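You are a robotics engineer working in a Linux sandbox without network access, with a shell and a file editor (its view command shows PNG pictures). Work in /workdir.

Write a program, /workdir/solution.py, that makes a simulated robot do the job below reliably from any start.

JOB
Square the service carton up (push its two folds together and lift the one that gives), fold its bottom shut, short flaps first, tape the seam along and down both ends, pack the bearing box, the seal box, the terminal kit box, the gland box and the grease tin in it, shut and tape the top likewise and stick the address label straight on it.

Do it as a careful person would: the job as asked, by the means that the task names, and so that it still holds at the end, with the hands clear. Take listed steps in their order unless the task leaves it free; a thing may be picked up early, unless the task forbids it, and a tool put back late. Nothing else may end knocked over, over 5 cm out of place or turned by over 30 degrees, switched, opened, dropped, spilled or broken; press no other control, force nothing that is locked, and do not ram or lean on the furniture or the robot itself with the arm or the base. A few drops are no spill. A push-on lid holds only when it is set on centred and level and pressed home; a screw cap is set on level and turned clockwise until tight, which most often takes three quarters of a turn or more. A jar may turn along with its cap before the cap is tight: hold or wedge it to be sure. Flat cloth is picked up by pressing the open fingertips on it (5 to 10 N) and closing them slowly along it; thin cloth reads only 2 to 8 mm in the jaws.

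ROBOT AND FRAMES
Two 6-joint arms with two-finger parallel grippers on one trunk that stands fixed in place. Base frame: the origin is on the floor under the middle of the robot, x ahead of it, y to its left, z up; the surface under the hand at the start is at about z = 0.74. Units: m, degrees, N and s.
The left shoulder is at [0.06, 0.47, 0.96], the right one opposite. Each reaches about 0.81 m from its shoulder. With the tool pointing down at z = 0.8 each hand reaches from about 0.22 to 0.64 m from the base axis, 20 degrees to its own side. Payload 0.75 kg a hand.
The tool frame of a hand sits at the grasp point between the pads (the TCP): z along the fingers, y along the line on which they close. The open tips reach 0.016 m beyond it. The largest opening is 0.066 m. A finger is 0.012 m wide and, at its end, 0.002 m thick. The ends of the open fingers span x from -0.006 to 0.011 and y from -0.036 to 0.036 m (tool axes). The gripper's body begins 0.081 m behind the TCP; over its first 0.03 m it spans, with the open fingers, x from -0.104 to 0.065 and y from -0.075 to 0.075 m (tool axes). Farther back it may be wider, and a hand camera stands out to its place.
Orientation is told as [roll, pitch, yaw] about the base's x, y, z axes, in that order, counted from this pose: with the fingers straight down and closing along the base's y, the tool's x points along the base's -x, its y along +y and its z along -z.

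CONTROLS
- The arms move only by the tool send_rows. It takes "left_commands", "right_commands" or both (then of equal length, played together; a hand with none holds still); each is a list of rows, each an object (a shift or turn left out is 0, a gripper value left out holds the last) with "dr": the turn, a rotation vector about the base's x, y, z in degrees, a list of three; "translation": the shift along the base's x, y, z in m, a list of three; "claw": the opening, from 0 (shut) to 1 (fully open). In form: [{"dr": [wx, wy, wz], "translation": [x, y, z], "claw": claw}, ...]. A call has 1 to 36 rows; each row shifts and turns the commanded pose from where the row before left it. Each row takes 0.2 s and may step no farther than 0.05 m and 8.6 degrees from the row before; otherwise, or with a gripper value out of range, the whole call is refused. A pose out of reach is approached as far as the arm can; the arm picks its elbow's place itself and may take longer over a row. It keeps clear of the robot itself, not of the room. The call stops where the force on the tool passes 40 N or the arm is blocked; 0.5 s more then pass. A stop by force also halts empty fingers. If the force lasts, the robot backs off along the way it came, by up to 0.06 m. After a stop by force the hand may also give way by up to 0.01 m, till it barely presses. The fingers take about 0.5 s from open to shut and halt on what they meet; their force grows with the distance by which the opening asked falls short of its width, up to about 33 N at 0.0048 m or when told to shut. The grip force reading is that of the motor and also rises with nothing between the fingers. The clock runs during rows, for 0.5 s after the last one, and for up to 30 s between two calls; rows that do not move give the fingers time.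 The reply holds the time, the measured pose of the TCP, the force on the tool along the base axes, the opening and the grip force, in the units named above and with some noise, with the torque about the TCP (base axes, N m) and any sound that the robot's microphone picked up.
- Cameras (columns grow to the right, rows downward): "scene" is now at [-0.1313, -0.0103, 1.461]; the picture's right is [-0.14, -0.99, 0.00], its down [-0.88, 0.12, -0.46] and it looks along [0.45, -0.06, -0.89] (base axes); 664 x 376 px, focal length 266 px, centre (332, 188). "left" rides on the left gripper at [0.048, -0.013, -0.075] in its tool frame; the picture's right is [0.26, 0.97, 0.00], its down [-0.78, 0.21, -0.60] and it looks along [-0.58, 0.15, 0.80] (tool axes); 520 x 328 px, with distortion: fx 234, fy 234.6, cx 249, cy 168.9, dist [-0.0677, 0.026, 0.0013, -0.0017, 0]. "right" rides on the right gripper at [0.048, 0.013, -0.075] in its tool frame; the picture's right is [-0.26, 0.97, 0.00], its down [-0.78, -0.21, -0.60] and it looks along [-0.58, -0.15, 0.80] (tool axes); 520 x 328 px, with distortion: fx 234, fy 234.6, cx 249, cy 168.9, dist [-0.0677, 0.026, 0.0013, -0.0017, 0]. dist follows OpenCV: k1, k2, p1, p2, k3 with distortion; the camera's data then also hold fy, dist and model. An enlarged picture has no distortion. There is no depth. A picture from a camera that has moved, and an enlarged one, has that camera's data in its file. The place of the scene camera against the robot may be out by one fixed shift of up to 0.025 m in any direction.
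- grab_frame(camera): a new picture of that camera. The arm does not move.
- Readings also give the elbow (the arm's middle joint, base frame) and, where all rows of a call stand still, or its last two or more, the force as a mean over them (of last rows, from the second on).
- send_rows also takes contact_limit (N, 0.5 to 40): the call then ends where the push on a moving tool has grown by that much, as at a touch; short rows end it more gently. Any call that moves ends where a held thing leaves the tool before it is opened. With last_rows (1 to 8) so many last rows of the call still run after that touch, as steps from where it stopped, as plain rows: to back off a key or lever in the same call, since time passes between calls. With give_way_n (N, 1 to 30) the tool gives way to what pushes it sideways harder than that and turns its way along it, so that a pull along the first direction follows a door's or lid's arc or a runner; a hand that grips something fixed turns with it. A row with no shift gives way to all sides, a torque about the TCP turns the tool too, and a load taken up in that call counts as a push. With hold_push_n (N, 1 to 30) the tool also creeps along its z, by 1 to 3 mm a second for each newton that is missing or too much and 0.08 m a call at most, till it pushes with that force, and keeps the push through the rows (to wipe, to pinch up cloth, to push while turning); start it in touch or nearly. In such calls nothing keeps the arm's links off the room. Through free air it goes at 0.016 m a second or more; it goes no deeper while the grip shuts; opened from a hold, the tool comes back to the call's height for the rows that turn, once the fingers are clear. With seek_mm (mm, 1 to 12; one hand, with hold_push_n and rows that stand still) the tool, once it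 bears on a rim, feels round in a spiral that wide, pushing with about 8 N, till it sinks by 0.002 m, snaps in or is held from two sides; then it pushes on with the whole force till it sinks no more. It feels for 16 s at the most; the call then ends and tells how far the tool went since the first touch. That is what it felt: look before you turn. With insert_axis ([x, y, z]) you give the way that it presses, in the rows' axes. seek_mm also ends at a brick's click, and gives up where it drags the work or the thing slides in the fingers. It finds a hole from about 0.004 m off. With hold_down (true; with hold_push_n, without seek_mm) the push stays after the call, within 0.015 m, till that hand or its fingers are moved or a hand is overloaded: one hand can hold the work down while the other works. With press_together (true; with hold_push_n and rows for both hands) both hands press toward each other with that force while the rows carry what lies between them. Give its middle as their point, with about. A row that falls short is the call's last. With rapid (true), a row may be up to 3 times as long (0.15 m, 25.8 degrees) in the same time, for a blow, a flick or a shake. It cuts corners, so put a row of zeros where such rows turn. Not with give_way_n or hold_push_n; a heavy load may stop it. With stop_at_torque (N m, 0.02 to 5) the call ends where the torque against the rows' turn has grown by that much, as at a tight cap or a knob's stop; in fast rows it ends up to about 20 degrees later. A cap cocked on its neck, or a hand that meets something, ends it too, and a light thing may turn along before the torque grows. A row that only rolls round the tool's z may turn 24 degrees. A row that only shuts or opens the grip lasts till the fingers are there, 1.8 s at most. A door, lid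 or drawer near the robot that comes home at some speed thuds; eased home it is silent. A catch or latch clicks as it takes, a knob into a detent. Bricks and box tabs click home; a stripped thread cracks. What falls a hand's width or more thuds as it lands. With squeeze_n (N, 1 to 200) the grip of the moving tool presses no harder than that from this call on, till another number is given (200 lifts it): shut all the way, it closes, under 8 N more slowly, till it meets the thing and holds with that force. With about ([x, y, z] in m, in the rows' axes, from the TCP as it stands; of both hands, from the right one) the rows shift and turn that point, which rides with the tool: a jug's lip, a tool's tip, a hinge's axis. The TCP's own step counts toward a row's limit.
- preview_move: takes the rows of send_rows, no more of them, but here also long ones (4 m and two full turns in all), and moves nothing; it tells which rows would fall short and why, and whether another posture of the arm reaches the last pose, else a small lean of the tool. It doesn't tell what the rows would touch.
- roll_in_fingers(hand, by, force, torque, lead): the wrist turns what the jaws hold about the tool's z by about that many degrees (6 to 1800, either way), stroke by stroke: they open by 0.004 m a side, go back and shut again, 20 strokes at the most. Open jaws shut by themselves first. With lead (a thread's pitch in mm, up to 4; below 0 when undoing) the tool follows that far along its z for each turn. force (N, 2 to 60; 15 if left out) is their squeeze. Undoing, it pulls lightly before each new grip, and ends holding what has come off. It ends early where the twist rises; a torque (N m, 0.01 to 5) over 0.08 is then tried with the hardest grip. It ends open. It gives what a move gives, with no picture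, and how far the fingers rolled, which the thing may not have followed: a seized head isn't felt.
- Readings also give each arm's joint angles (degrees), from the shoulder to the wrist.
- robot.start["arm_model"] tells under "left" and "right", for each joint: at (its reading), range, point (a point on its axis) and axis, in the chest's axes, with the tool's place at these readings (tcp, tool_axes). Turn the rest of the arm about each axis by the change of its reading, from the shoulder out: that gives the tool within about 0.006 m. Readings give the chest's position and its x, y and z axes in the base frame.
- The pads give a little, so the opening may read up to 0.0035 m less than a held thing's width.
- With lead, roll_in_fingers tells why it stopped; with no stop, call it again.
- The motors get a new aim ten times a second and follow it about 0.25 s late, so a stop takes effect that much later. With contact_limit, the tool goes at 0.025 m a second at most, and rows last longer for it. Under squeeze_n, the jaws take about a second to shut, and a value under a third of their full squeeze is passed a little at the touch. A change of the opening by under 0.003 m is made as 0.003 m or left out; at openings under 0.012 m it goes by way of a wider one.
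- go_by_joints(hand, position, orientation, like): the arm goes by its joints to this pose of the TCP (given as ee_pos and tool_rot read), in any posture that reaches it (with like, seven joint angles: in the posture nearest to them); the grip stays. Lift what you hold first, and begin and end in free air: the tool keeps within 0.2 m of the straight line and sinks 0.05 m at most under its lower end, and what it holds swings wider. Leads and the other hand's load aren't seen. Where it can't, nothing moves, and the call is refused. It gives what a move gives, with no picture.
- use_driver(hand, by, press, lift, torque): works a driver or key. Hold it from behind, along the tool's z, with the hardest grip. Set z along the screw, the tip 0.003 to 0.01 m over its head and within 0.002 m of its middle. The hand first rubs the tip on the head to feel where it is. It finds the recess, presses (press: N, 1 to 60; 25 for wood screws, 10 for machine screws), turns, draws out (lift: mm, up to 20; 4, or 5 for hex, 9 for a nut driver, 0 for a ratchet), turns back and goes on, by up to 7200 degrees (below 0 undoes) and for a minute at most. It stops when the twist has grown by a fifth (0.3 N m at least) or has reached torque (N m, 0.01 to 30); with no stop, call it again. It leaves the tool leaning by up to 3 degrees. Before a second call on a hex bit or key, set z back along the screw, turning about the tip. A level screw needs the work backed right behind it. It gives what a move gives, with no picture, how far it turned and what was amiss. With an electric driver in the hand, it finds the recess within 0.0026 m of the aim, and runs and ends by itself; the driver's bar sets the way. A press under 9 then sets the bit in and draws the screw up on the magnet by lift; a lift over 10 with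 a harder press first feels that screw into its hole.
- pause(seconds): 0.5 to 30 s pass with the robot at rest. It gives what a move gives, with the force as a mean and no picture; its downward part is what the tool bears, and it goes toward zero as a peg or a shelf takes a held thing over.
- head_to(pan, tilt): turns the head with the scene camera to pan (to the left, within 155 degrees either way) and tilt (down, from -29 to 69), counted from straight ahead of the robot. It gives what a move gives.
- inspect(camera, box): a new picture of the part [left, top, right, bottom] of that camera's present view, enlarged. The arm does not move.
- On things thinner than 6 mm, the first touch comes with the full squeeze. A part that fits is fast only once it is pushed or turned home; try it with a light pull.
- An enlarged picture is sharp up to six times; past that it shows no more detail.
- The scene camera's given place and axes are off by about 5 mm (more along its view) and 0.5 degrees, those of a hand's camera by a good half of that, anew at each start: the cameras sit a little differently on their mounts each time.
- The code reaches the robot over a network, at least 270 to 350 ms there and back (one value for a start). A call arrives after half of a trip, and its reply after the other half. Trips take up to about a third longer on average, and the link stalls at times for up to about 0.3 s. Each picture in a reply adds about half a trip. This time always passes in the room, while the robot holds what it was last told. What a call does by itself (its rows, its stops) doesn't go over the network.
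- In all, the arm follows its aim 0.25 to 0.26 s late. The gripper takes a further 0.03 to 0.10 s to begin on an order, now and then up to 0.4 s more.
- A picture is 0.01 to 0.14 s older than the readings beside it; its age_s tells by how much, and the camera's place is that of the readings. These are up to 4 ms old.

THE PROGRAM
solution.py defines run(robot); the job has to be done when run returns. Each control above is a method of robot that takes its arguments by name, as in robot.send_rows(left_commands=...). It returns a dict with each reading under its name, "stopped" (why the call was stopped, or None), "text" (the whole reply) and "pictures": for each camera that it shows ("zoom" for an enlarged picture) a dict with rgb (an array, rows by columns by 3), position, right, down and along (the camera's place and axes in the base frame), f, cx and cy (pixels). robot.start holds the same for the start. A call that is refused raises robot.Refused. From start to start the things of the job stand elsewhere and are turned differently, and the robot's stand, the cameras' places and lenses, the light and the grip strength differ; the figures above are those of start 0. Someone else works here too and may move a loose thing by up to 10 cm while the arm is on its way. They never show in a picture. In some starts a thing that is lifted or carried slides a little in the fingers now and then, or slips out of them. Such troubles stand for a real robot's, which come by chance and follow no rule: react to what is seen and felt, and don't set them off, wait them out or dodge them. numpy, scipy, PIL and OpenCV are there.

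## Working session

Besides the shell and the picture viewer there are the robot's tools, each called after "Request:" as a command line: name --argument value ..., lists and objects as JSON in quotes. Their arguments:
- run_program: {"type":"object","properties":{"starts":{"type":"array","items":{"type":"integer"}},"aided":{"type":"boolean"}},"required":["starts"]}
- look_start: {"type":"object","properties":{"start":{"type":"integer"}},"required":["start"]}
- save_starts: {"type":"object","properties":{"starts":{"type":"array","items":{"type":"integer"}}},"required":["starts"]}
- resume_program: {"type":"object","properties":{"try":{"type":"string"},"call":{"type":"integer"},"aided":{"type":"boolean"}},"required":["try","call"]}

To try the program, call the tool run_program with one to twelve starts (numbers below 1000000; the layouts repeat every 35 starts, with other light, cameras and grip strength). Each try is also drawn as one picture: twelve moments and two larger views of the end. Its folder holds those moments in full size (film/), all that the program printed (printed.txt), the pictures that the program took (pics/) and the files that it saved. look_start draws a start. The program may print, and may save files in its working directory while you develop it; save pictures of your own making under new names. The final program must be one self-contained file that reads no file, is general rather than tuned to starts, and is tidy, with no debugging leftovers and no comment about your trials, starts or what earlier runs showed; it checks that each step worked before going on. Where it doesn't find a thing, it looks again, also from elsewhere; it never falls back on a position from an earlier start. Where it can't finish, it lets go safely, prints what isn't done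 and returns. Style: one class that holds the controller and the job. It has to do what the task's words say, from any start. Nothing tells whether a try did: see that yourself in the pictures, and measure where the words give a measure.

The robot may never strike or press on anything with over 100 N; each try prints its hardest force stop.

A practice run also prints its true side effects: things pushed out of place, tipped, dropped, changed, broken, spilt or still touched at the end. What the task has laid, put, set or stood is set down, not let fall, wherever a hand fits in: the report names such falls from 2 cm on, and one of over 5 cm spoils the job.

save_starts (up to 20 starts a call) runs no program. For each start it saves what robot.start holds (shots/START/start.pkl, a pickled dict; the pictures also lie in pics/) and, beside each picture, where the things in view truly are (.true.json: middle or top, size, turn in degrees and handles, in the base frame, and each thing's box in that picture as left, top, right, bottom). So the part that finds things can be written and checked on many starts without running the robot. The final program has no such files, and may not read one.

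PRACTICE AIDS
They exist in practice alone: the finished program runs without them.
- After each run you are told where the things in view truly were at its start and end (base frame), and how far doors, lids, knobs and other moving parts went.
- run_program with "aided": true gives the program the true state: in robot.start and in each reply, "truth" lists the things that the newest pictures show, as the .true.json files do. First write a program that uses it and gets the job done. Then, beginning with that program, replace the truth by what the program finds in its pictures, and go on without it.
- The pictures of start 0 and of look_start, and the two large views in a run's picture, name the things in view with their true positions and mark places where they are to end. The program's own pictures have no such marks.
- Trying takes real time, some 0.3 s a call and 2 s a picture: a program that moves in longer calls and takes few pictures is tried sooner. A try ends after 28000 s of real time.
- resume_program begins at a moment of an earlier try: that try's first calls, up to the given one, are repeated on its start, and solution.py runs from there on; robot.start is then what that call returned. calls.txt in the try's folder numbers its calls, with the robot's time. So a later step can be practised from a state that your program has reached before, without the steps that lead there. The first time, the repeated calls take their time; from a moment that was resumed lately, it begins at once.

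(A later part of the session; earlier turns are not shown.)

```bash
cd /workdir && cat src/50_pack.py
```

```text
    # ---- Turning over and packing ----

    def lay_on_end(self):
        """Pinches the carton between one fingertip of each hand, turns it straight and rolls it onto its far end."""
        def pinching(place, height, roll, gap=0., push=13.):
            turn = rz(place[2])
            return [at(spot(place, height) + turn @ Y * SIDE[hand] * (.089 + gap),
                       turn @ spin(Y * roll) @ aim(-90 * SIDE[hand], 52, -90 * SIDE[hand]),
                       turn @ Y * -SIDE[hand] * push * (gap == 0), vec(0, -SIDE[hand] * OPENING / 2, .016)) for hand in HANDS]

        def both(*stages, **options):
            self.move(*map(list, zip(*(pinching(*stage) for stage in stages))), **options)

        def carry(end, first, last):
            start, middle = self.carton, .1235      # standing or lying, the height of its centre of mass
            top = middle + .01 + (last - first) * .0006
            self.travel(*pinching(start, .23, first, .03), claw=1)
            both((start, middle, first, .02), speed=.1)
            self.settle(*HANDS)
            both((start, middle, first, 0, 0), (start, middle, first), rows=4, speed=.04)
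            both((start, top, first), (end, top, first), speed=.06, turning=20)
            self.note('lifted')  #dev
            both(*((end, top, roll) for roll in np.linspace(first, last, 10)), turning=20)
            both((end, middle + .012, last), speed=.06)
            both((end, middle - .003, last), speed=.02)
            self.note('down')  #dev
            both((end, middle, last, 0, 0), (end, middle + .005, last, .02), (end, .23, last * .5, .03), rows=3, speed=.1)
            self.carton = end

        def cost(y):
            poses = [pose for x, roll in zip(xs, (-48, 42)) for pose in pinching(vec(x, y, 0), .12, roll, .02)]
            return self.crowding(swept(poses, OPENING), .015) + abs(y - SITE[1]) / 5

        xs = self.site[0], max(.41, self.edge + .13)
        y = min(np.arange(-.08, .011, .01), key=cost)
        carry(vec(xs[0], y, 0), 0, 0)
        carry(vec(xs[1], y, 0), -48, 42)
        self.carton = self.carton + (-.028, 0, -90)
        self.find_carton(lambda _: lying_carton(ON_ITS_END), [], [])

    def stand_on_bottom(self):
        self.tip_up(ON_ITS_END, vec(max(self.site[0] - .01, self.edge + .09), self.site[1], -90), 68, .025, 30)
        self.carton, self.rim = self.carton * (1, 1, 0), RIM_ON_BOTTOM
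        self.find_standing(0, -10, 8)

    def by_flap(self, hand, angle=0., radius=.059, press=0.):
        """The waypoint from which a hand grips the long top flap on its side."""
        rotation = spin(X * SIDE[hand] * angle) @ aim(0, 20 * (hand == LEFT))
        return shifted(self.on_flap(Y * SIDE[hand], angle, rotation, radius, 0, aside=X * -.02 * SIDE[hand]), force=-Z * press)

    def grip_long_flaps(self, *hands):
        def by_flaps(radius, lift=0.):
            return {hand: shifted(self.by_flap(hand, angles[hand], radius), Z * abs(angles[hand]) * lift) for hand in hands}

        angles = {LEFT: self.flaps[3], RIGHT: self.flaps[2]}
        self.travel(**by_flaps(.12, .001), claw=.6)
        self.move(**by_flaps(.12))
        self.settle(*hands)
        self.move(**by_flaps(.059), speed=.06)
        self.settle(*hands)
        self.grip(0, *hands)
        self.note('gripped', self.opening(LEFT), self.opening(RIGHT))  #dev
        return angles

    def take_long_flaps(self):
        angles = self.grip_long_flaps(*HANDS)
        self.move(*([self.by_flap(hand, angles[hand] * share) for share in (2 / 3, 1 / 3, 0)] for hand in HANDS), turning=20)

    def slide_to(self, place):
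        start = self.carton
        stages = []
        for share in np.linspace(0, 1, 9)[1:]:
            self.carton = start + (place - start) * share
            stages.append([self.by_flap(hand) for hand in HANDS])
        self.move(*map(list, zip(*stages)), speed=.04, turning=15)
        self.note('slid')  #dev

    def bend_front_flap(self, angles, seconds):
        self.move(self.by_flap(LEFT, press=4), [self.by_flap(RIGHT, angle) for angle in angles], turning=20)
        self.call('pause', seconds=seconds)
        self.note('bent')  #dev

    def leave_long_flaps(self, front=0, hands=HANDS):
        angles = {LEFT: 0, RIGHT: front}
        self.move(**{hand: self.by_flap(hand, angles[hand]) for hand in hands}, turning=20)
        self.grip(.6, *hands)
        self.move(**{hand: self.by_flap(hand, angles[hand], .12) for hand in hands}, speed=.1)
        self.shift(**{hand: Z * abs(angles[hand]) * .001 for hand in hands})

    def packing_place(self):
        """Where the left hand reaches all of the carton's floor."""
        return vec(self.site[0], -.01, 25)

    def open_front_flap(self):
        """Slides the carton to where it is packed, and bends the front flap out of the left hand's way.

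        The right hand keeps its hold on that flap, to steady the carton.
        """
        for hand in HANDS:
            self.survey(hand, [])
        outline = block(np.linspace(-.124, .124, 9), np.linspace(-.13, .089, 8), [0])
        place = self.free_places(self.packing_place(), outline, .025, self.obstacles.values(),
                                 self.site[0] + np.arange(0, .03, .01), np.arange(-.06, .07, .01))[0]
        self.log('packing site', place)  #dev
        self.take_long_flaps()
        self.slide_to(place)
        self.bend_front_flap(np.arange(0, -76, -15), 10)
        self.bend_front_flap([AJAR], 1)
        self.leave_long_flaps(hands=[LEFT])
        self.settle(RIGHT)

    def above(self, hand, waypoint, height=.97):
        """Over a waypoint, high enough to clear the carton, and as much nearer to the shoulder as that takes."""
        raised = shifted(waypoint, Z * max(0, height - lowest(waypoint)))
        inward = unit((shoulder(hand) - raised[0]) * (1, 1, 0))
        return next(pose for pose in (shifted(raised, inward * step / 100) for step in range(40)) if stretch(hand, pose) < .55)

    def in_the_way(self, item):
        return [obstacle for name, obstacle in self.obstacles.items() if name != item.name] + [self.bulk()]

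    def grasp_pose(self, item, place, grasp, back=0.):
        heading = rz(place[2] + grasp.turn)
        return at(spot(place, item.size[2] - .016 - abs(grasp.roll) * .0001) + heading @ X * grasp.slide,
                  heading @ rz(grasp.skew) @ spin(X * grasp.roll) @ aim(0, grasp.lean), offset=TIP + Z * back)

    def best_grasp(self, hand, item, place, leans, askew=False):
        """The reachable grasp with most room for the hand, and that room."""
        obstacles, points = self.in_the_way(item), hand_points(item.size[0] + .01)
        turns = range(90, 450, 15 if item is TIN else 90 if item is BEARINGS else 180)
        options = [(-1, 0, None)]
        for grasp in map(Grasp._make, product(turns, leans, *[(-20, 0, 20) if askew else [0]] * 2, (-.012, 0, .012) if askew else [0])):
            poses = [self.grasp_pose(item, place, grasp, back) for back in (0, .045)]
            way = poses + [self.above(hand, poses[1])]
            if all(self.reachable(hand, pose) for pose in way) and np.ptp([self.joints(hand, pose) for pose in way], 0).max() < 80:
                cloud = np.concatenate([pose[0] + points @ pose[1].T for pose in poses])
                room = min(clearance(cloud, obstacles), cloud[:, 2].min() - BENCH, .01)
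                strain = (abs(grasp.lean - leans[0]) / 2 + abs(grasp.skew) + 2 * abs(grasp.roll) + abs(grasp.slide) * 1000
                          + abs(self.joints(hand, poses[0])[5]) / 30)
                options.append((room - strain / 10000, room, grasp))
        return max(options)[1:]

    def packing_grasp(self, hand, item, place):
        return self.best_grasp(hand, item, place, item.lean + vec(0, -4, 4, 8))

    def pick_up(self, hand, item, grasp):
        place, width = self.places[item.name], item.size[0]
        hover = self.grasp_pose(item, place, grasp, .045)
        self.travel(**{hand: self.above(hand, hover)}, claw=1)
        self.move(**{hand: hover}, rest=3)
        place, match = self.locate_print(self.look(hand), item, place)
        self.log('over', item.name, grasp, place, match, self.thing(item.name))  #dev
        if match < .7:
            raise Trouble(f'the {item.name} is not where it was')
        self.working_point[hand] = TIP
        self.move(**{hand: self.grasp_pose(item, place, grasp, .024)}, speed=.06,
                  claw=1 if grasp.skew or grasp.roll else min(1, (width + .012) / OPENING))
        self.settle(hand)
        for back in (.01, 0):
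            self.move(**{hand: self.grasp_pose(item, place, grasp, back)}, speed=.04)
            if self.lag(hand)[2] < -.005:
                raise Trouble(f'the fingers do not get down beside the {item.name}')
        self.settle(hand, rounds=1)
        self.grip(0, hand)
        self.note('gripped', self.opening(hand), at=spot(place), radius=.1)  #dev
        if not -.006 < self.opening(hand) - width < (.009 if grasp.skew or grasp.roll else .004):
            raise Trouble(f'the {item.name} is not in the fingers')
        grasp = grasp._replace(skew=grasp.skew * (self.opening(hand) > width + .003))
        point, rotation = self.grasp_pose(item, place, grasp)[:2]
        self.in_hand = (spot(place, item.size[2]) - point) @ rotation, rotation.T @ rz(place[2])
        self.load[hand] = 1, ZERO
        self.shift(**{hand: Z * .05}, speed=.06)
        self.move(**{hand: self.above(hand, self.goal[hand])})
        return grasp

    def measure_held(self, hand, item):
        """Sees how the item sits in the fingers."""
        view, (point, rotation), (origin, axes) = self.look(hand), self.pose(hand), self.in_hand

        def held(values):
            return values[:3] + spin(values[3:]) @ origin, spin(values[3:]) @ axes

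        values, match = fit_print(view, item, lambda values: (point + rotation @ held(values)[0], rotation @ held(values)[1]),
                                  vec(.004, .002, .003, 4, 6, 3))
        self.log('held', values, match, self.opening(hand), self.thing(item.name))  #dev
        if match > .7:
            self.in_hand = held(values)
        elif self.opening(hand) < item.size[0] - .01:
            raise Trouble(f'the {item.name} has slipped out of the fingers')

    def set_down(self, hand, item, routes, floor=0., slide=0.):
        """Lowers the item from the end of one route after another until it reaches the floor, and lets go of it.

        Before that it may slide it along the carton's seam, which pushes its neighbour up.
        """
        for route in routes:
            self.move(**{hand: route}, speed=.08)
            self.settle(hand)
            self.feel(hand, step=.005, most=.08)
            point, rotation = self.pose(hand)
            height = (point + rotation @ self.middle_in_hand(item))[2] - item.size[2] / 2 - BENCH
            self.log('rests at', height)  #dev
            if height < floor + .011:
                break
        if slide:
            self.move(**{hand: [shifted(self.goal[hand], rz(self.carton[2]) @ vec(u, 0, .002)) for u in (0, slide)]}, speed=.02)
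            self.settle(hand)
            self.feel(hand)
        if self.opening(hand) < item.size[0] - .01:
            raise Trouble(f'the {item.name} has slipped out of the fingers')
        self.load[hand] = 0, ZERO
        self.grip(min(1, (item.size[0] + .01) / OPENING), hand)
        self.note('set', at=self.goal[hand][0], radius=.12)  #dev

    def middle_in_hand(self, item):
        return self.in_hand[0] - self.in_hand[1][:, 2] * item.size[2] / 2

    def put_aside(self, hand, item):
        """Moves an item to a place where it is out of the way and easy to take."""
        room, grasp = self.best_grasp(hand, item, self.places[item.name], (20, 10, 0, 30, 40, 50), True)
        if room < -.012:
            raise Trouble(f'the hand cannot get at the {item.name}')
        reserved = [(self.site, vec(2, 2, 1) * SWEEP, SWEEP)]
        if self.lies_flat():
            reserved.append((moved(self.carton, .085, self.push_line), vec(.52, .02, .1)))
        if hand == RIGHT:
            reserved.append((moved(self.packing_place(), y=-.05), vec(.28, .25, .1)))
        if GUN.name in self.obstacles:
            reserved.append((moved(self.obstacles[GUN.name][0], -.045, -.09), vec(.2, .2, .1)))
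        wanted = vec(.42, .28, 0) if hand == LEFT else vec(self.edge + .07, -.33, 0)
        places = self.free_places(wanted, drum(0, 0, np.hypot(*item.size[:2]) / 2, [0]), .04, self.in_the_way(item) + reserved,
                                  np.arange(self.edge + .055, .53, .02), np.arange(.12, .6, .02) * SIDE[hand])
        for least, place, turn in product((.009, .004), places[:120], (-90, -120, -60, -150)):
            place[2] = bearing(spot(place) - shoulder(hand)) + turn
            room_there, release = self.best_grasp(hand, item, place, [grasp.lean])
            if release and room_there > min(room, .01) - .005 and self.packing_grasp(hand, item, place)[0] > least:
                break
        else:
            raise Trouble(f'there is no place for the {item.name}')
        self.log('aside', item.name, self.places[item.name], place, grasp, release)  #dev
        grasp = self.pick_up(hand, item, grasp)
        rotation = self.grasp_pose(item, place, release._replace(skew=grasp.skew, roll=grasp.roll / 2))[1]
        over = at(spot(place, item.size[2] + .025), rotation, offset=self.in_hand[0])
        self.travel(**{hand: self.above(hand, over)})
        self.set_down(hand, item, [[over]])
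        self.move(**{hand: [shifted(self.goal[hand], Z * .04), self.above(hand, over)]})

    def fetch(self, hand, item):
        """Picks an item up with the fingers leaning as they have to in the carton, after moving it if that takes more room."""
        for attempt in range(7):
            self.survey(hand, [item])
            room, grasp = self.packing_grasp(hand, item, self.places[item.name])
            self.log('room', room, grasp)  #dev
            try:
                if room < .003 * (attempt == 0) or attempt == 3:
                    self.put_aside(hand, item)
                    continue
                self.find_standing(0, (AJAR, 0), 8, [LEFT] if hand == LEFT else HANDS)
                self.pick_up(hand, item, grasp)
                return self.measure_held(hand, item)
            except Trouble as trouble:
                self.log('TROUBLE in fetch', trouble)  #dev
                self.withdraw(hand)
        raise Trouble(f'the {item.name} cannot be picked up')

    def in_carton(self, point, heading, lean, force=ZERO, offset=TIP):
        """A waypoint inside. Toward the far end the hand tilts, to keep clear of the wall."""
        return self.on_carton(point, spin(Y * min(0, .042 - point[0]) * 700) @ aim(heading, lean), force, offset)

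    def pack(self, hand, item, u, w, heading=-90, slide=0.):
        """Puts an item level on the carton's floor, with the fingers set so that the hand fits in, and gives the way out."""
        def over(height, inward=0., more_lean=0., along=-slide):
            return self.in_carton(vec(u + along, w - np.sign(w) * inward, FLOOR + item.size[2] / 2 + height),
                                  heading, level + more_lean, offset=self.middle_in_hand(item))

        level = item.lean
        if hand == LEFT:
            if self.opening(RIGHT) > .02:
                self.find_standing(0, (AJAR, 0), 8)
                self.grip_long_flaps(RIGHT)
            self.move(right=self.goal[RIGHT])
            self.settle(RIGHT)
        self.fetch(hand, item)
        top = self.above(hand, over(.1, .012, 8))
        self.travel(**{hand: top}, rest=3)
        self.measure_held(hand, item)
        level = np.clip(np.degrees(np.arctan2(*-self.in_hand[1][::2, 2])), item.lean - 5, item.lean + 5)
        routes = [[over(.15, .012, 5), over(.1, .012), over(.055, .012), over(.045)]]
        routes += [[over(.045), over(.045, inward, 0, along - slide)] for inward, along in ((.006, 0), (-.005, 0), (0, -.006), (0, .006))]
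        self.set_down(hand, item, routes, FLOOR, slide)
        del self.obstacles[item.name]
        return [over(.045, along=0), over(.1, .012), over(.15, .012, 5), top]

    def check_packed(self, item, u, w):
        """Looks into the carton whether the item lies flat in its place. In there its print tells more than its colour."""
        inside = item._replace(size=item.size + Z * FLOOR, likeness=lambda colours: colours.any(-1))
        self.travel(facing(LEFT, *placed([vec((-.03, .1, .31), (-.01, -.05, 0))], self.carton)[0]), claw=1, rest=3)
        place, match = self.search_print(self.look(LEFT), inside, moved(self.carton, u, w), (.065, .065))
        self.log('packed', item.name, match and (spot(place) - spot(self.carton)) @ rz(self.carton[2]), match and wrap(place[2] - self.carton[2], 90), match, self.thing(item.name))  #dev
        if match < .6:
            raise Trouble(f'the {item.name} does not lie in its place')
        self.packed.append(item.name)

    def pack_bearings(self):
        """They go to the back, to leave room in front, and the hand can only push them there."""
        def tips(w, height, lean):
            return self.in_carton(vec(.049, w, height), -90, lean)

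        self.pack(LEFT, BEARINGS, .049, -.022)
        self.shift(left=Z * .031, speed=.06)
        self.move(tips(-.066, .058, 25), claw=0, speed=.06)
        self.settle(LEFT)
        self.move([tips(-.066, .027, 25), tips(-.03, .027, 16), tips(-.002, .027, 7)], speed=.03)
        self.note('pushed', self.thing(BEARINGS.name), radius=.12)  #dev
        self.move([tips(-.035, .04, 17), tips(-.04, .15, 22), self.above(LEFT, tips(-.04, .15, 28))], speed=.08)
        self.check_packed(BEARINGS, .047, .036)

    def pack_seals(self):
        """They are low enough for the short flap to pass over them, so the back of a finger pushes them to the end."""
        def tips(u, height, push=0.):
            return self.in_carton(vec(u, -.042, height), -90, 20, -X * push)

        way_out = self.pack(LEFT, SEALS, -.028, -.036)
        self.shift(left=Z * .029, speed=.06)
        self.move(tips(.036, .046), claw=1, speed=.06)
        self.settle(LEFT)
        self.move([tips(.036, .02), tips(-.03, .022, 1), tips(-.037, .022, 2)], speed=.03)
        self.note('pushed', self.thing(SEALS.name), radius=.12)  #dev
        self.move([tips(-.02, .04)] + way_out, speed=.08)
        self.check_packed(SEALS, -.093, -.04)

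    def pack_terminals(self):
        self.move(self.pack(LEFT, TERMINALS, -.02, -.036), speed=.08)
        self.check_packed(TERMINALS, -.02, -.036)

    def pack_glands(self):
        self.move(self.pack(LEFT, GLANDS, .046, -.04), speed=.08)
        self.check_packed(GLANDS, .046, -.04)

    def pack_tin(self):
        if self.opening(RIGHT) < .02:
            self.leave_long_flaps(AJAR, [RIGHT])
        self.move(right=self.pack(RIGHT, TIN, -.018, .041, 110, .02), speed=.08)
        self.park(RIGHT)
        self.check_packed(TIN, -.018, .041)
```

```bash
cd /workdir && cat src/40_tape.py src/90_run.py
```

```text
    # ---- The tape gun ----

    def with_gun(self, point, rotation, force=ZERO, part=ROLLER):
        """The right hand's waypoint that has a part of the gun at `point`."""
        origin, axes = self.gun_in_hand
        return at(point, rotation @ axes.T, force, origin + axes @ part)

    def over_gun(self, place, height=.07):
        """The hand's waypoint over the lying gun's handle, as little askew as its wrist allows."""
        def over(skew, roll, height):
            return at(placed([GUN_GRIP], place)[0] + Z * height * .6, gun_rotation(place[2] + skew, 0, roll) @ GUN_HOLD,
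                      offset=Z * height / 2)

        ways = (0, 4), (0, 9), (3, 12), (7, 14), (11, 16), (15, 18), (20, 20)
        return over(*next((way for way in ways if all(-164 < self.joints(RIGHT, over(*way, up))[5] < 0 for up in (0, .07))),
                          ways[-1]), height)

    def gun_raising(self, lift=0.):
        """The gun's way from lying to upright. Its heel stays on the bench at first, or it would droop in the fingers."""
        point, rotation, _ = self.over_gun(self.gun_place, 0)
        yaw, _, first = Rotation.from_matrix(rotation @ GUN_HOLD.T).as_euler('ZYX', degrees=True)
        heel = point + rz(yaw) @ (GUN_HEEL - GUN_GRIP)
        pull, turn = max(.03, heel[0] - .6), (yaw + 20) / 2
        return [self.with_gun(heel - X * pull * share + Z * lift * roll / 60, gun_rotation(yaw - turn * share, pitch, roll), part=GUN_HEEL)
                for share, pitch, roll in ((0, 0, first), (0, 6, first + 12), (.2, 11, 39), (.55, 15, 49), (1, 20, 60))
                ] + [self.with_gun(vec(.48, -.38, BENCH + .08), gun_rotation(-40, 75))]

    def take_gun(self):
        """The wrist has to be bent back for taking it and forward for taping, or a joint would meet its end."""
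        self.flip_wrist(RIGHT)
        self.gun_place = self.reach_over(RIGHT, GUN, self.over_gun)
        self.move(right=self.over_gun(self.gun_place, .04), claw=.7)
        self.settle(RIGHT)
        self.move(right=self.over_gun(self.gun_place, .001), speed=.05)
        self.settle(RIGHT)
        self.grip(0, RIGHT)
        self.note('gun gripped', self.opening(RIGHT), at=spot(self.gun_place))  #dev
        self.gun_in_hand = -GUN_HOLD.T @ GUN_GRIP, GUN_HOLD.T
        self.load[RIGHT] = 2, ZERO
        *on_bench, upright = self.gun_raising()
        self.move(right=on_bench, turning=25)
        self.load[RIGHT] = 3.9, (GUN_CENTRE - GUN_GRIP) @ GUN_HOLD
        self.move(right=upright, turning=25)
        self.flip_wrist(RIGHT)
        self.travel(right=self.with_gun(vec(.42, -.28, BENCH + .16), gun_rotation(self.carton[2], 90)), rest=3)
        self.measure_gun((.004, .001, .003, 2, 8, 2))

    def measure_gun(self, doubt=(.001, .0005, .001, .5, 3, 2)):
        """Sees how the gun sits in the fingers."""
        view, (point, rotation), (origin, axes) = self.look(RIGHT), self.pose(RIGHT), self.gun_in_hand

        def model(values):
            turned = axes @ spin(values[3:])
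            self.gun_in_hand = origin + axes @ (GUN_GRIP + values[:3]) - turned @ GUN_GRIP, turned
            return [point + (self.gun_in_hand[0] + part @ turned.T) @ rotation.T for part in GUN.outline], [view]

        values = fit_outline(model, np.zeros(6), vec(doubt), WARM, 45)
        shape, _ = model(values)
        self.working_point[RIGHT] = self.gun_in_hand[0] + self.gun_in_hand[1] @ ROLLER
        self.drawn('tape gun', [view], shape, values, confirmed(view, shape, WARM))  #dev

    def roller_push(self, way):
        """How hard the roller presses this way, from the torque on the wrist's last joint, which has little friction."""
        rotation, (weight, centre) = self.pose(RIGHT)[1], self.load[RIGHT]
        torque = self.reading['right_moment'] + np.cross(rotation @ centre, Z * weight)
        return torque @ rotation[:, 2] / (np.cross(way, rotation @ self.working_point[RIGHT]) @ rotation[:, 2])

    def put_gun_back(self):
        self.flip_wrist(RIGHT)
        upright, *on_bench = self.gun_raising(.012)[::-1]
        self.travel(right=upright)
        self.move(right=on_bench[0], turning=25)
        self.load[RIGHT] = 2, ZERO
        self.move(right=on_bench[1:], turning=25)
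        self.load[RIGHT], self.working_point[RIGHT] = (0, ZERO), ZERO
        self.shift(right=-Z * .005, speed=.03)
        self.grip(.6, RIGHT)
        self.move(right=self.over_gun(self.gun_place))
        self.flip_wrist(RIGHT)

    def tape_seam(self):
        """Rolls the tape up the far end, along the seam and down the near end, and cuts it there."""
        turn, end = rz(self.carton[2]), .124 + ROLLER_RADIUS

        def roller(u, height, pitch, force=ZERO, by=ZERO):
            point = spot(self.carton, self.rim + .002) + turn @ (vec(u, 0, height) + by)
            return self.with_gun(point, gun_rotation(self.carton[2], pitch), turn @ force)

        def roll(way, station, force, depth=0.):
            swerve = Y * way[0] * .003          # against the gun's, as it is pushed
            self.move(right=roller(*station, way * force, way * depth + swerve), speed=.03, turning=15, rows=3, rest=2)
            self.settle(RIGHT, rounds=1, along=(Y, Z) if way[0] else [Y])
            self.roller('roll', depth, self.roller_push(turn @ way))  #dev

        def along_wall(way, stations, droop):
            """The gun yields and droops in the fingers, so it is pushed on at each station until the tape is heard to run."""
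            depth = .004
            for height, pitch in stations:
                self.heard = ''
                while True:
                    roll(way, (-way[0] * end, height + droop * depth, pitch), 4, depth)
                    if (push := self.roller_push(turn @ way)) < -2:
                        raise Trouble('the roller has not got onto the end of the carton')
                    if 'rip' in self.heard or depth > .035 or push > 6.3:
                        break
                    depth += .004
            return depth

        def round_edge(*stations):
            self.trim[RIGHT] = np.zeros(6)
            self.move(right=[roller(*station) for station in stations], speed=.03, turning=15, rest=2)
            self.measure_gun()
            self.move(right=roller(*stations[-1]))
            self.settle(RIGHT)
            self.roller('edge')  #dev

        def beside_seam(height, press=0.):
            return self.on_carton(vec(0, .06, self.rim + .002 + height), aim(-90, 45), -Z * press)

        self.move(right=[roller(.16, -.01, 95, by=-Y * .16), roller(end + .02, -.04, 104), roller(end + .012, -.048, 108)])
        round_edge((end + .006, -.048, 108))
        along_wall(-X, ((-.047, 108), (-.028, 106), (-.01, 104)), .3)
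        round_edge((end + .002, -.006, 99), (end + .002, .012, 97), (.126, .02, 97), (.11, .019, 97))
        for u in (.11, .087, .064, .04):
            roll(-Z, (u, ROLLER_RADIUS, 97), 6.5)
        self.shift(left=Z * .025)
        self.move([shifted(self.goal[LEFT], turn @ vec(-.04, .09, .03)), beside_seam(.04), beside_seam(.012)])
        self.settle(LEFT)
        self.move(beside_seam(0, 12), rows=4)
        self.note('side')  #dev
        self.measure_gun()
        for u, pitch in ((.01, 86), (-.02, 70), (-.05, 55), (-.08, 42), (-.1, 34), (-.118, 28)):
            roll(-Z, (u, ROLLER_RADIUS, pitch), 6.5, np.interp(pitch, (28, 70), (.007, 0)))
        round_edge((.008 - end, .018, 27), (-.016 - end, .01, 25), (-.016 - end, -.004, 22))
        round_edge((-.008 - end, -.011, 20))
        depth = along_wall(X, ((-.01, 20), (-.027, 22), (-.044, 26)), .4)
        for pitch in (34, 44, 52, 58, 64):
            if 'snap' not in self.heard:
                roll(X, (-end, -.042, pitch), 4, depth / 2)
        self.move(right=roller(-end - .02, -.03, 52), speed=.03)
        self.roller('away')  #dev
        self.move(right=[roller(-end - .025, .04, 55), roller(-end, .04, 65, by=-Y * .16)])
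        self.measure_gun()
        self.shift(left=Z * .05)
        self.park(LEFT)

    def check_tape(self):
        """Looks for the tape's deeper colour all along the seam, and down both ends."""
        def blueness(view, path, ws):
            colours = sample(view['rgb'], project(view, vec([placed([path + Y * w], self.carton)[0] for w in ws])))
            return np.nanmedian(colours[..., 2] / (colours[..., 0] + 1), 0)

        self.find_standing(90, 90, 3)
        top = block(np.arange(-.11, .111, .02), [0], [self.rim + .002])
        near, far = (block([u], [0], self.rim - vec(.01, .028, .047)) for u in (-.124, .124))
        front = self.zoom(spot(self.carton, self.rim), .16)
        eye, target = placed([vec([(.23, -.13, self.rim + .11), far[1]])], self.carton)[0]
        self.travel(right=facing(RIGHT, eye, target), rest=3)
        parts = [blueness(view, path, np.linspace(-.012, .012, 7)) / blueness(view, path, (-.06, -.05, -.04, .04, .05, .06))
                 for view, path in ((self.look(RIGHT), far), (front, top), (front, near))]
        self.park(RIGHT)
        self.log('tape', np.concatenate(parts))  #dev
        if any(ratios.max() > .85 or np.abs(np.diff(ratios)).max() > .2 for ratios in parts):
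            raise Trouble('the tape has a gap')

    # ---- The job ----

    def withdraw(self, hand):
        """Opens a hand, after putting back the gun if it has it, and brings it up to its lookout."""
        self.trim[hand], self.working_point[hand] = np.zeros(6), ZERO
        if self.load[hand][0] > 3 and self.opening(hand) > .01:
            self.move(right=self.above(hand, self.goal[hand]))
            self.put_gun_back()
        self.load[hand] = 0, ZERO
        self.goal[hand] = shifted(self.pose(hand))
        self.grip(min(1, self.opening(hand) / OPENING + .2), hand)
        self.shift(**{hand: -self.goal[hand][1] @ Z * .03}, speed=.06)
        self.move(**{hand: self.above(hand, self.goal[hand], max(.97, BENCH + self.bulk()[1][2] + .02))}, speed=.1)
        if self.bend[hand] < 0:
            self.flip_wrist(hand)
        self.park(hand)

    def recover(self):
        for hand in HANDS:
            self.withdraw(hand)
        if self.carton is not None:
            self.find_again()

    def steps(self):
        """What is to be done, and the actions for it, which are begun anew if one of them does not work."""
        taping = self.hold_flaps, self.take_gun, self.tape_seam, self.put_gun_back, self.check_tape
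        return [('find the carton', self.calibrate),
                ('square the carton up', self.make_room, self.square_up),
                ('stand it bottom up', self.make_room, self.stand_up),
                ('fold the short bottom flaps', self.fold_short_bottom_flaps),
                ('turn it lengthwise', self.turn_lengthwise),
                ('fold the long bottom flaps', self.fold_long_flaps),
                ('tape the bottom', *taping),
                ('lay the carton on its end', self.lay_on_end),
                ('stand it on its bottom', self.stand_on_bottom),
                ('open it', self.open_front_flap),
                ('pack the bearing box', self.pack_bearings),
                ('pack the seal box', self.pack_seals),
                ('pack the terminal kit box', self.pack_terminals),
                ('pack the gland box', self.pack_glands),
                ('pack the grease tin', self.pack_tin),
                ('bend the front flap up again', self.close_front_flap),
                ('fold the short top flaps', self.fold_short_top_flaps),
                ('turn the carton back', self.turn_back),
                ('fold the long top flaps', self.fold_long_flaps),
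                ('tape the top', *taping),
                ('stick the label on', self.take_label, self.stick_label)]

    def attempt(self, task, *actions):
        """Tells whether the actions have worked. A picture that cannot be fitted at all ends them like any other trouble."""
        try:
            for action in actions:
                action()
        except (Trouble, ValueError, StopIteration, cv2.error) as trouble:
            print(f'Trying to {task}: {trouble}.')
            return False
        return True

    def work(self):
        steps = self.steps()
        for done, (task, *actions) in enumerate(steps):
            if not (self.attempt(task, *actions) or any(self.attempt(task, self.recover, *actions) for _ in range(3))):
                for hand in HANDS:
                    self.attempt('let go', lambda: self.withdraw(hand))
                print('Not done:', '; '.join(step[0] for step in steps[done:]))
                return
        print('The carton is packed, taped and labelled.')
```

```bash
cd /workdir && cat src/10_arms.py
```

```text
class Packer:
    def __init__(self, robot):
        self.robot = robot
        self.reading = dict(robot.start)
        self.error = {LEFT: ARM_DOUBT * 0, RIGHT: ARM_DOUBT * 0, 'scene': SCENE_DOUBT * 0}
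        self.goal = {hand: shifted(self.read_pose(hand)) for hand in HANDS}
        self.command = {hand: self.read_pose(hand) for hand in HANDS}
        self.last_way = {hand: np.zeros(6) for hand in HANDS}
        self.trim = {hand: np.zeros(6) for hand in HANDS}
        self.load = {hand: (0, ZERO) for hand in HANDS}
        self.working_point = {hand: ZERO for hand in HANDS}
        self.bend = {hand: 1 for hand in HANDS}
        self.jolted = set()         # hands whose command is known only roughly, after a stop
        self.heard = ''
        self.overview = None
        self.carton, self.shape, self.rim, self.flaps, self.slant = None, flat_carton(), RIM_ON_FLAPS, None, 0
        self.edge, self.site, self.push_line, self.slide = 0, SITE, 0, 0
        self.gun_place, self.gun_in_hand = None, None
        self.places, self.packed, self.in_hand, self.label_skew = {}, [], None, 0
        self.obstacles = {'platform': (ZERO, vec(.36, 1.6, .093))}

    # ---- The arms: soft joints with friction, which read a few degrees wrong ----

    def call(self, control, **arguments):
        try:
            reply = getattr(self.robot, control)(**arguments)
        except self.robot.Refused as refusal:
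            raise Trouble(f'{control} was refused: {refusal}')
        self.reading.update(reply)
        self.heard += reply.get('heard') or ''
        return reply

    def read_pose(self, hand):
        angles = self.reading[hand + '_tool_rot']
        return vec(self.reading[hand + '_ee_pos']), Rotation.from_euler('xyz', angles, degrees=True).as_matrix() @ DOWN

    def opening(self, hand):
        return self.reading[hand + '_opening']

    def true_pose(self, hand, joints):
        error = self.error[hand]
        point, rotation, _ = forward(hand, joints + error[:2].ravel())
        tilt = spin(error[5])
        return shoulder(hand) + error[4] + tilt @ (point - shoulder(hand)), tilt @ rotation

    def pose(self, hand):
        return self.true_pose(hand, inverse(hand, self.read_pose(hand), self.bend[hand]))

    def joints(self, hand, pose):
        """What the joints read when the tool truly has this pose."""
        error = self.error[hand]
        back = spin(-error[5])
        pose = shoulder(hand) + back @ (pose[0] - shoulder(hand) - error[4]), back @ pose[1]
        return inverse(hand, pose, self.bend[hand]) - error[:2].ravel()

    def strain(self, hand, pose, margin=8):
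        """By how much a pose is too far out, or too near the end of a joint."""
        joints = self.joints(hand, pose)
        play = np.r_[joints - JOINT_LOW, JOINT_HIGH - joints, joints[4] * self.bend[hand] - 1].min()
        return max(0, stretch(hand, pose) - EASY_REACH) + np.nan_to_num(np.maximum(0, margin - play) / 100, nan=1)

    def reachable(self, hand, pose, margin=8):
        return self.strain(hand, pose, margin) == 0

    def lead(self, hand, waypoint, way):
        """The command that holds a waypoint against the arm's sag, its friction, its load and the push asked."""
        joints = self.joints(hand, waypoint)
        if not np.all((JOINT_LOW < joints) & (joints < JOINT_HIGH)):
            raise Trouble(f'the {hand} arm cannot reach {waypoint[0].round(3)}')
        rates = jacobian(hand, joints)
        lever = rates[2]
        sag = vec(0, -.15 - 2.2 * lever[1], .45, -2.6 * lever[3], -1.2 * lever[4], 0)
        friction = vec(.15, .1 + 1.15 * abs(lever[1]), .32, .18, .22, .1)
        weight, centre = self.load[hand]
        wrench = waypoint[2] + at(ZERO, waypoint[1], Z * weight, centre)[2]
        return forward(hand, joints - sag + friction * way + np.degrees(wrench @ rates / STIFFNESS) + self.trim[hand])[:2]

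    def move(self, left=None, right=None, speed=.15, turning=35, rows=1, rest=1, claw=None, sliding=1., **options):
        """Takes each hand through its waypoint or list of waypoints, in step with the other."""
        routes = {hand: route if isinstance(route, list) else [route]
                  for hand, route in zip(HANDS, (left, right)) if route is not None}
        ticks = [{hand: (self.goal[hand], self.last_way[hand]) for hand in routes}]
        for leg in range(max(map(len, routes.values()))):
            ends = {hand: (ticks[-1][hand][0], route[min(leg, len(route) - 1)]) for hand, route in routes.items()}
            count = max(rows, *(steps_between(*pair, speed * .2, turning * .2) for pair in ends.values()))
            for share in np.arange(1, count + 1) / count:
                before, after = ticks[-1], {}
                for hand, pair in ends.items():
                    waypoint = blend(*pair, share)
                    turned = self.joints(hand, waypoint) - self.joints(hand, before[hand][0])
                    way = np.clip(before[hand][1] + turned / .04, -1, 1)
                    after[hand] = waypoint, way, self.lead(hand, waypoint, way * sliding)
                ticks.append(after)
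        self.send(ticks[1:] + ticks[-1:] * rest, claw if isinstance(claw, dict) else dict.fromkeys(routes, claw), options)

    def send(self, ticks, claws, options, stops=0):
        """Plays the ticks' commands. The joints' friction can pass for a blow, most of all far out, so after a stop
        the rest is tried slowly."""
        rows, tick_of_row, last = {hand: [] for hand in ticks[0]}, [], dict(self.command)
        for index, tick in enumerate(ticks):
            parts = max(1, *(steps_between(last[hand], tick[hand][2], *((.006, 2) if stops else (.049, 8.5))) for hand in tick))
            tick_of_row += [index] * parts
            for hand, (_, _, command) in tick.items():
                rows[hand] += [{'translation': ((command[0] - last[hand][0]) / parts).tolist(),
                                'dr': (rotvec(command[1] @ last[hand][1].T) / parts).tolist(),
                                **({} if claws.get(hand) is None else {'claw': float(claws[hand])})}] * parts
                last[hand] = command
        for first in range(0, len(tick_of_row), 36):
            reply = self.call('send_rows', **{hand + '_commands': rows[hand][first:first + 36] for hand in rows}, **options)
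            stop = reply['stopped'] or 'out of reach' * ('out of reach' in reply['text'])
            if stop:
                held = {hand: (self.goal[hand], self.last_way[hand], self.command[hand]) for hand in HANDS}
                self.command.update({hand: self.read_pose(hand) for hand in rows})
                self.jolted = set(HANDS)
                blow = re.search(r'row (\d+) \((left|right) hand\): the force', stop)
                if blow and stops < (3 if stretch(blow[2], self.read_pose(blow[2])) > .5 else 1):
                    rest = ticks[tick_of_row[first + int(blow[1]) - 1]:]
                    return self.send([{**held, **tick} for tick in rest], claws, options, stops + 1)
                self.goal = {hand: shifted(self.pose(hand)) for hand in HANDS}
                self.trim = {hand: np.zeros(6) for hand in HANDS}
                raise Trouble(f'a move was cut short ({stop})')
        for hand, state in ticks[-1].items():
            self.goal[hand], self.last_way[hand], self.command[hand] = state

    def shift(self, left=None, right=None, **options):
        self.move(*(by if by is None else shifted(self.goal[hand], by) for hand, by in zip(HANDS, (left, right))), **options)

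    def grip(self, claw, *hands, **options):
        self.move(**{hand: self.goal[hand] for hand in hands}, claw=claw, rest=4, **options)

    def travel(self, left=None, right=None, **options):
        """Goes through free air by the joints, sinking no lower than at either end."""
        routes = {}
        ends = {hand: end for hand, end in zip(HANDS, (left, right)) if end is not None}
        spans = {hand: (self.joints(hand, self.goal[hand]), self.joints(hand, end)) for hand, end in ends.items()}
        widest = np.max([np.abs(last - first) for first, last in spans.values()])
        if np.isnan(widest):
            raise Trouble('a pose is out of reach')
        for hand, (first, last) in spans.items():
            floor = min(lowest(self.goal[hand]), lowest(ends[hand]))
            poses = [self.true_pose(hand, joints) for joints in np.linspace(first, last, int(widest / 7) + 2)[1:]]
            routes[hand] = [shifted(pose, Z * max(0, floor - lowest(pose))) for pose in poses]
            self.trim[hand] = np.zeros(6)
        self.move(**routes, speed=.22, turning=40, **options)

    def restart_arm(self, hand, pose):
        """Brings an arm, whatever its posture and last command, to a pose in free air."""
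        self.trim[hand], self.last_way[hand] = np.zeros(6), np.zeros(6)
        command = self.lead(hand, pose, 0)
        self.call('go_by_joints', hand=hand, position=command[0].tolist(), like=np.insert(self.joints(hand, pose), 2, 0).tolist(),
                  orientation=Rotation.from_matrix(command[1] @ DOWN).as_euler('xyz', degrees=True).tolist())
        self.goal[hand], self.command[hand] = pose, command
        self.jolted.discard(hand)

    def lag(self, hand):
        goal, pose = self.goal[hand], self.pose(hand)
        return goal[0] - pose[0] + (goal[1] - pose[1]) @ self.working_point[hand]

    def settle(self, *hands, rounds=2, along=(X, Y, Z)):
        """Trims away what is left between the hands and their goals, along some of the carton's axes."""
        axes = vec(along) @ rz(self.carton[2]).T
        for _ in range(rounds):
            lags = {hand: axes @ self.lag(hand) @ axes for hand in hands}
            lags = {hand: np.clip(lag, -.008, .008) for hand, lag in lags.items() if np.linalg.norm(lag) > .001}
            if not lags:
                return
            for hand, lag in lags.items():
                rates = jacobian(hand, self.joints(hand, self.goal[hand]))
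                turn = np.r_[np.degrees(np.linalg.solve(rates[:3, :3], lag)), ZERO]
                turn[np.abs(turn) < .04] = 0
                self.trim[hand] = self.trim[hand] + turn * np.where(self.last_way[hand] * turn < 0, .5, 1)
                self.last_way[hand] = np.where(turn, np.sign(turn), self.last_way[hand])
            self.move(**{hand: self.goal[hand] for hand in lags})

    def lower(self, *hands, by):
        """Goes down through what should be free air, and gives up if it is not."""
        for _ in range(count := int(np.ceil(by / .012))):
            self.shift(**dict.fromkeys(hands, -Z * by / count), speed=.06)
            if min(self.lag(hand)[2] for hand in hands) < -.008:
                raise Trouble('something is in the way of a hand')

    def feel(self, *hands, step=.004, most=.04, lag=.0035):
        """Steps the hands down until each is held up, and leaves them just touching. A folded arm is stiff: it steps less."""
        levers = [jacobian(hand, self.joints(hand, self.goal[hand]))[2] for hand in hands]
        step, touches = np.clip(min(9 * lever ** 2 @ (1 / STIFFNESS) for lever in levers), .002, step), {}
        for _ in range(round(most / step)):
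            self.shift(**{hand: -Z * step for hand in hands if hand not in touches}, speed=.03)
            for hand in set(hands) - set(touches):
                if (held_up := -self.lag(hand)[2]) > (.0015 if self.reading[hand + '_ft_force'][2] > 14 else lag):
                    touches[hand] = shifted(self.goal[hand], Z * held_up)
            if len(touches) == len(hands):
                return self.move(**touches, sliding=0)
        raise Trouble('nothing was felt where something should be')
```

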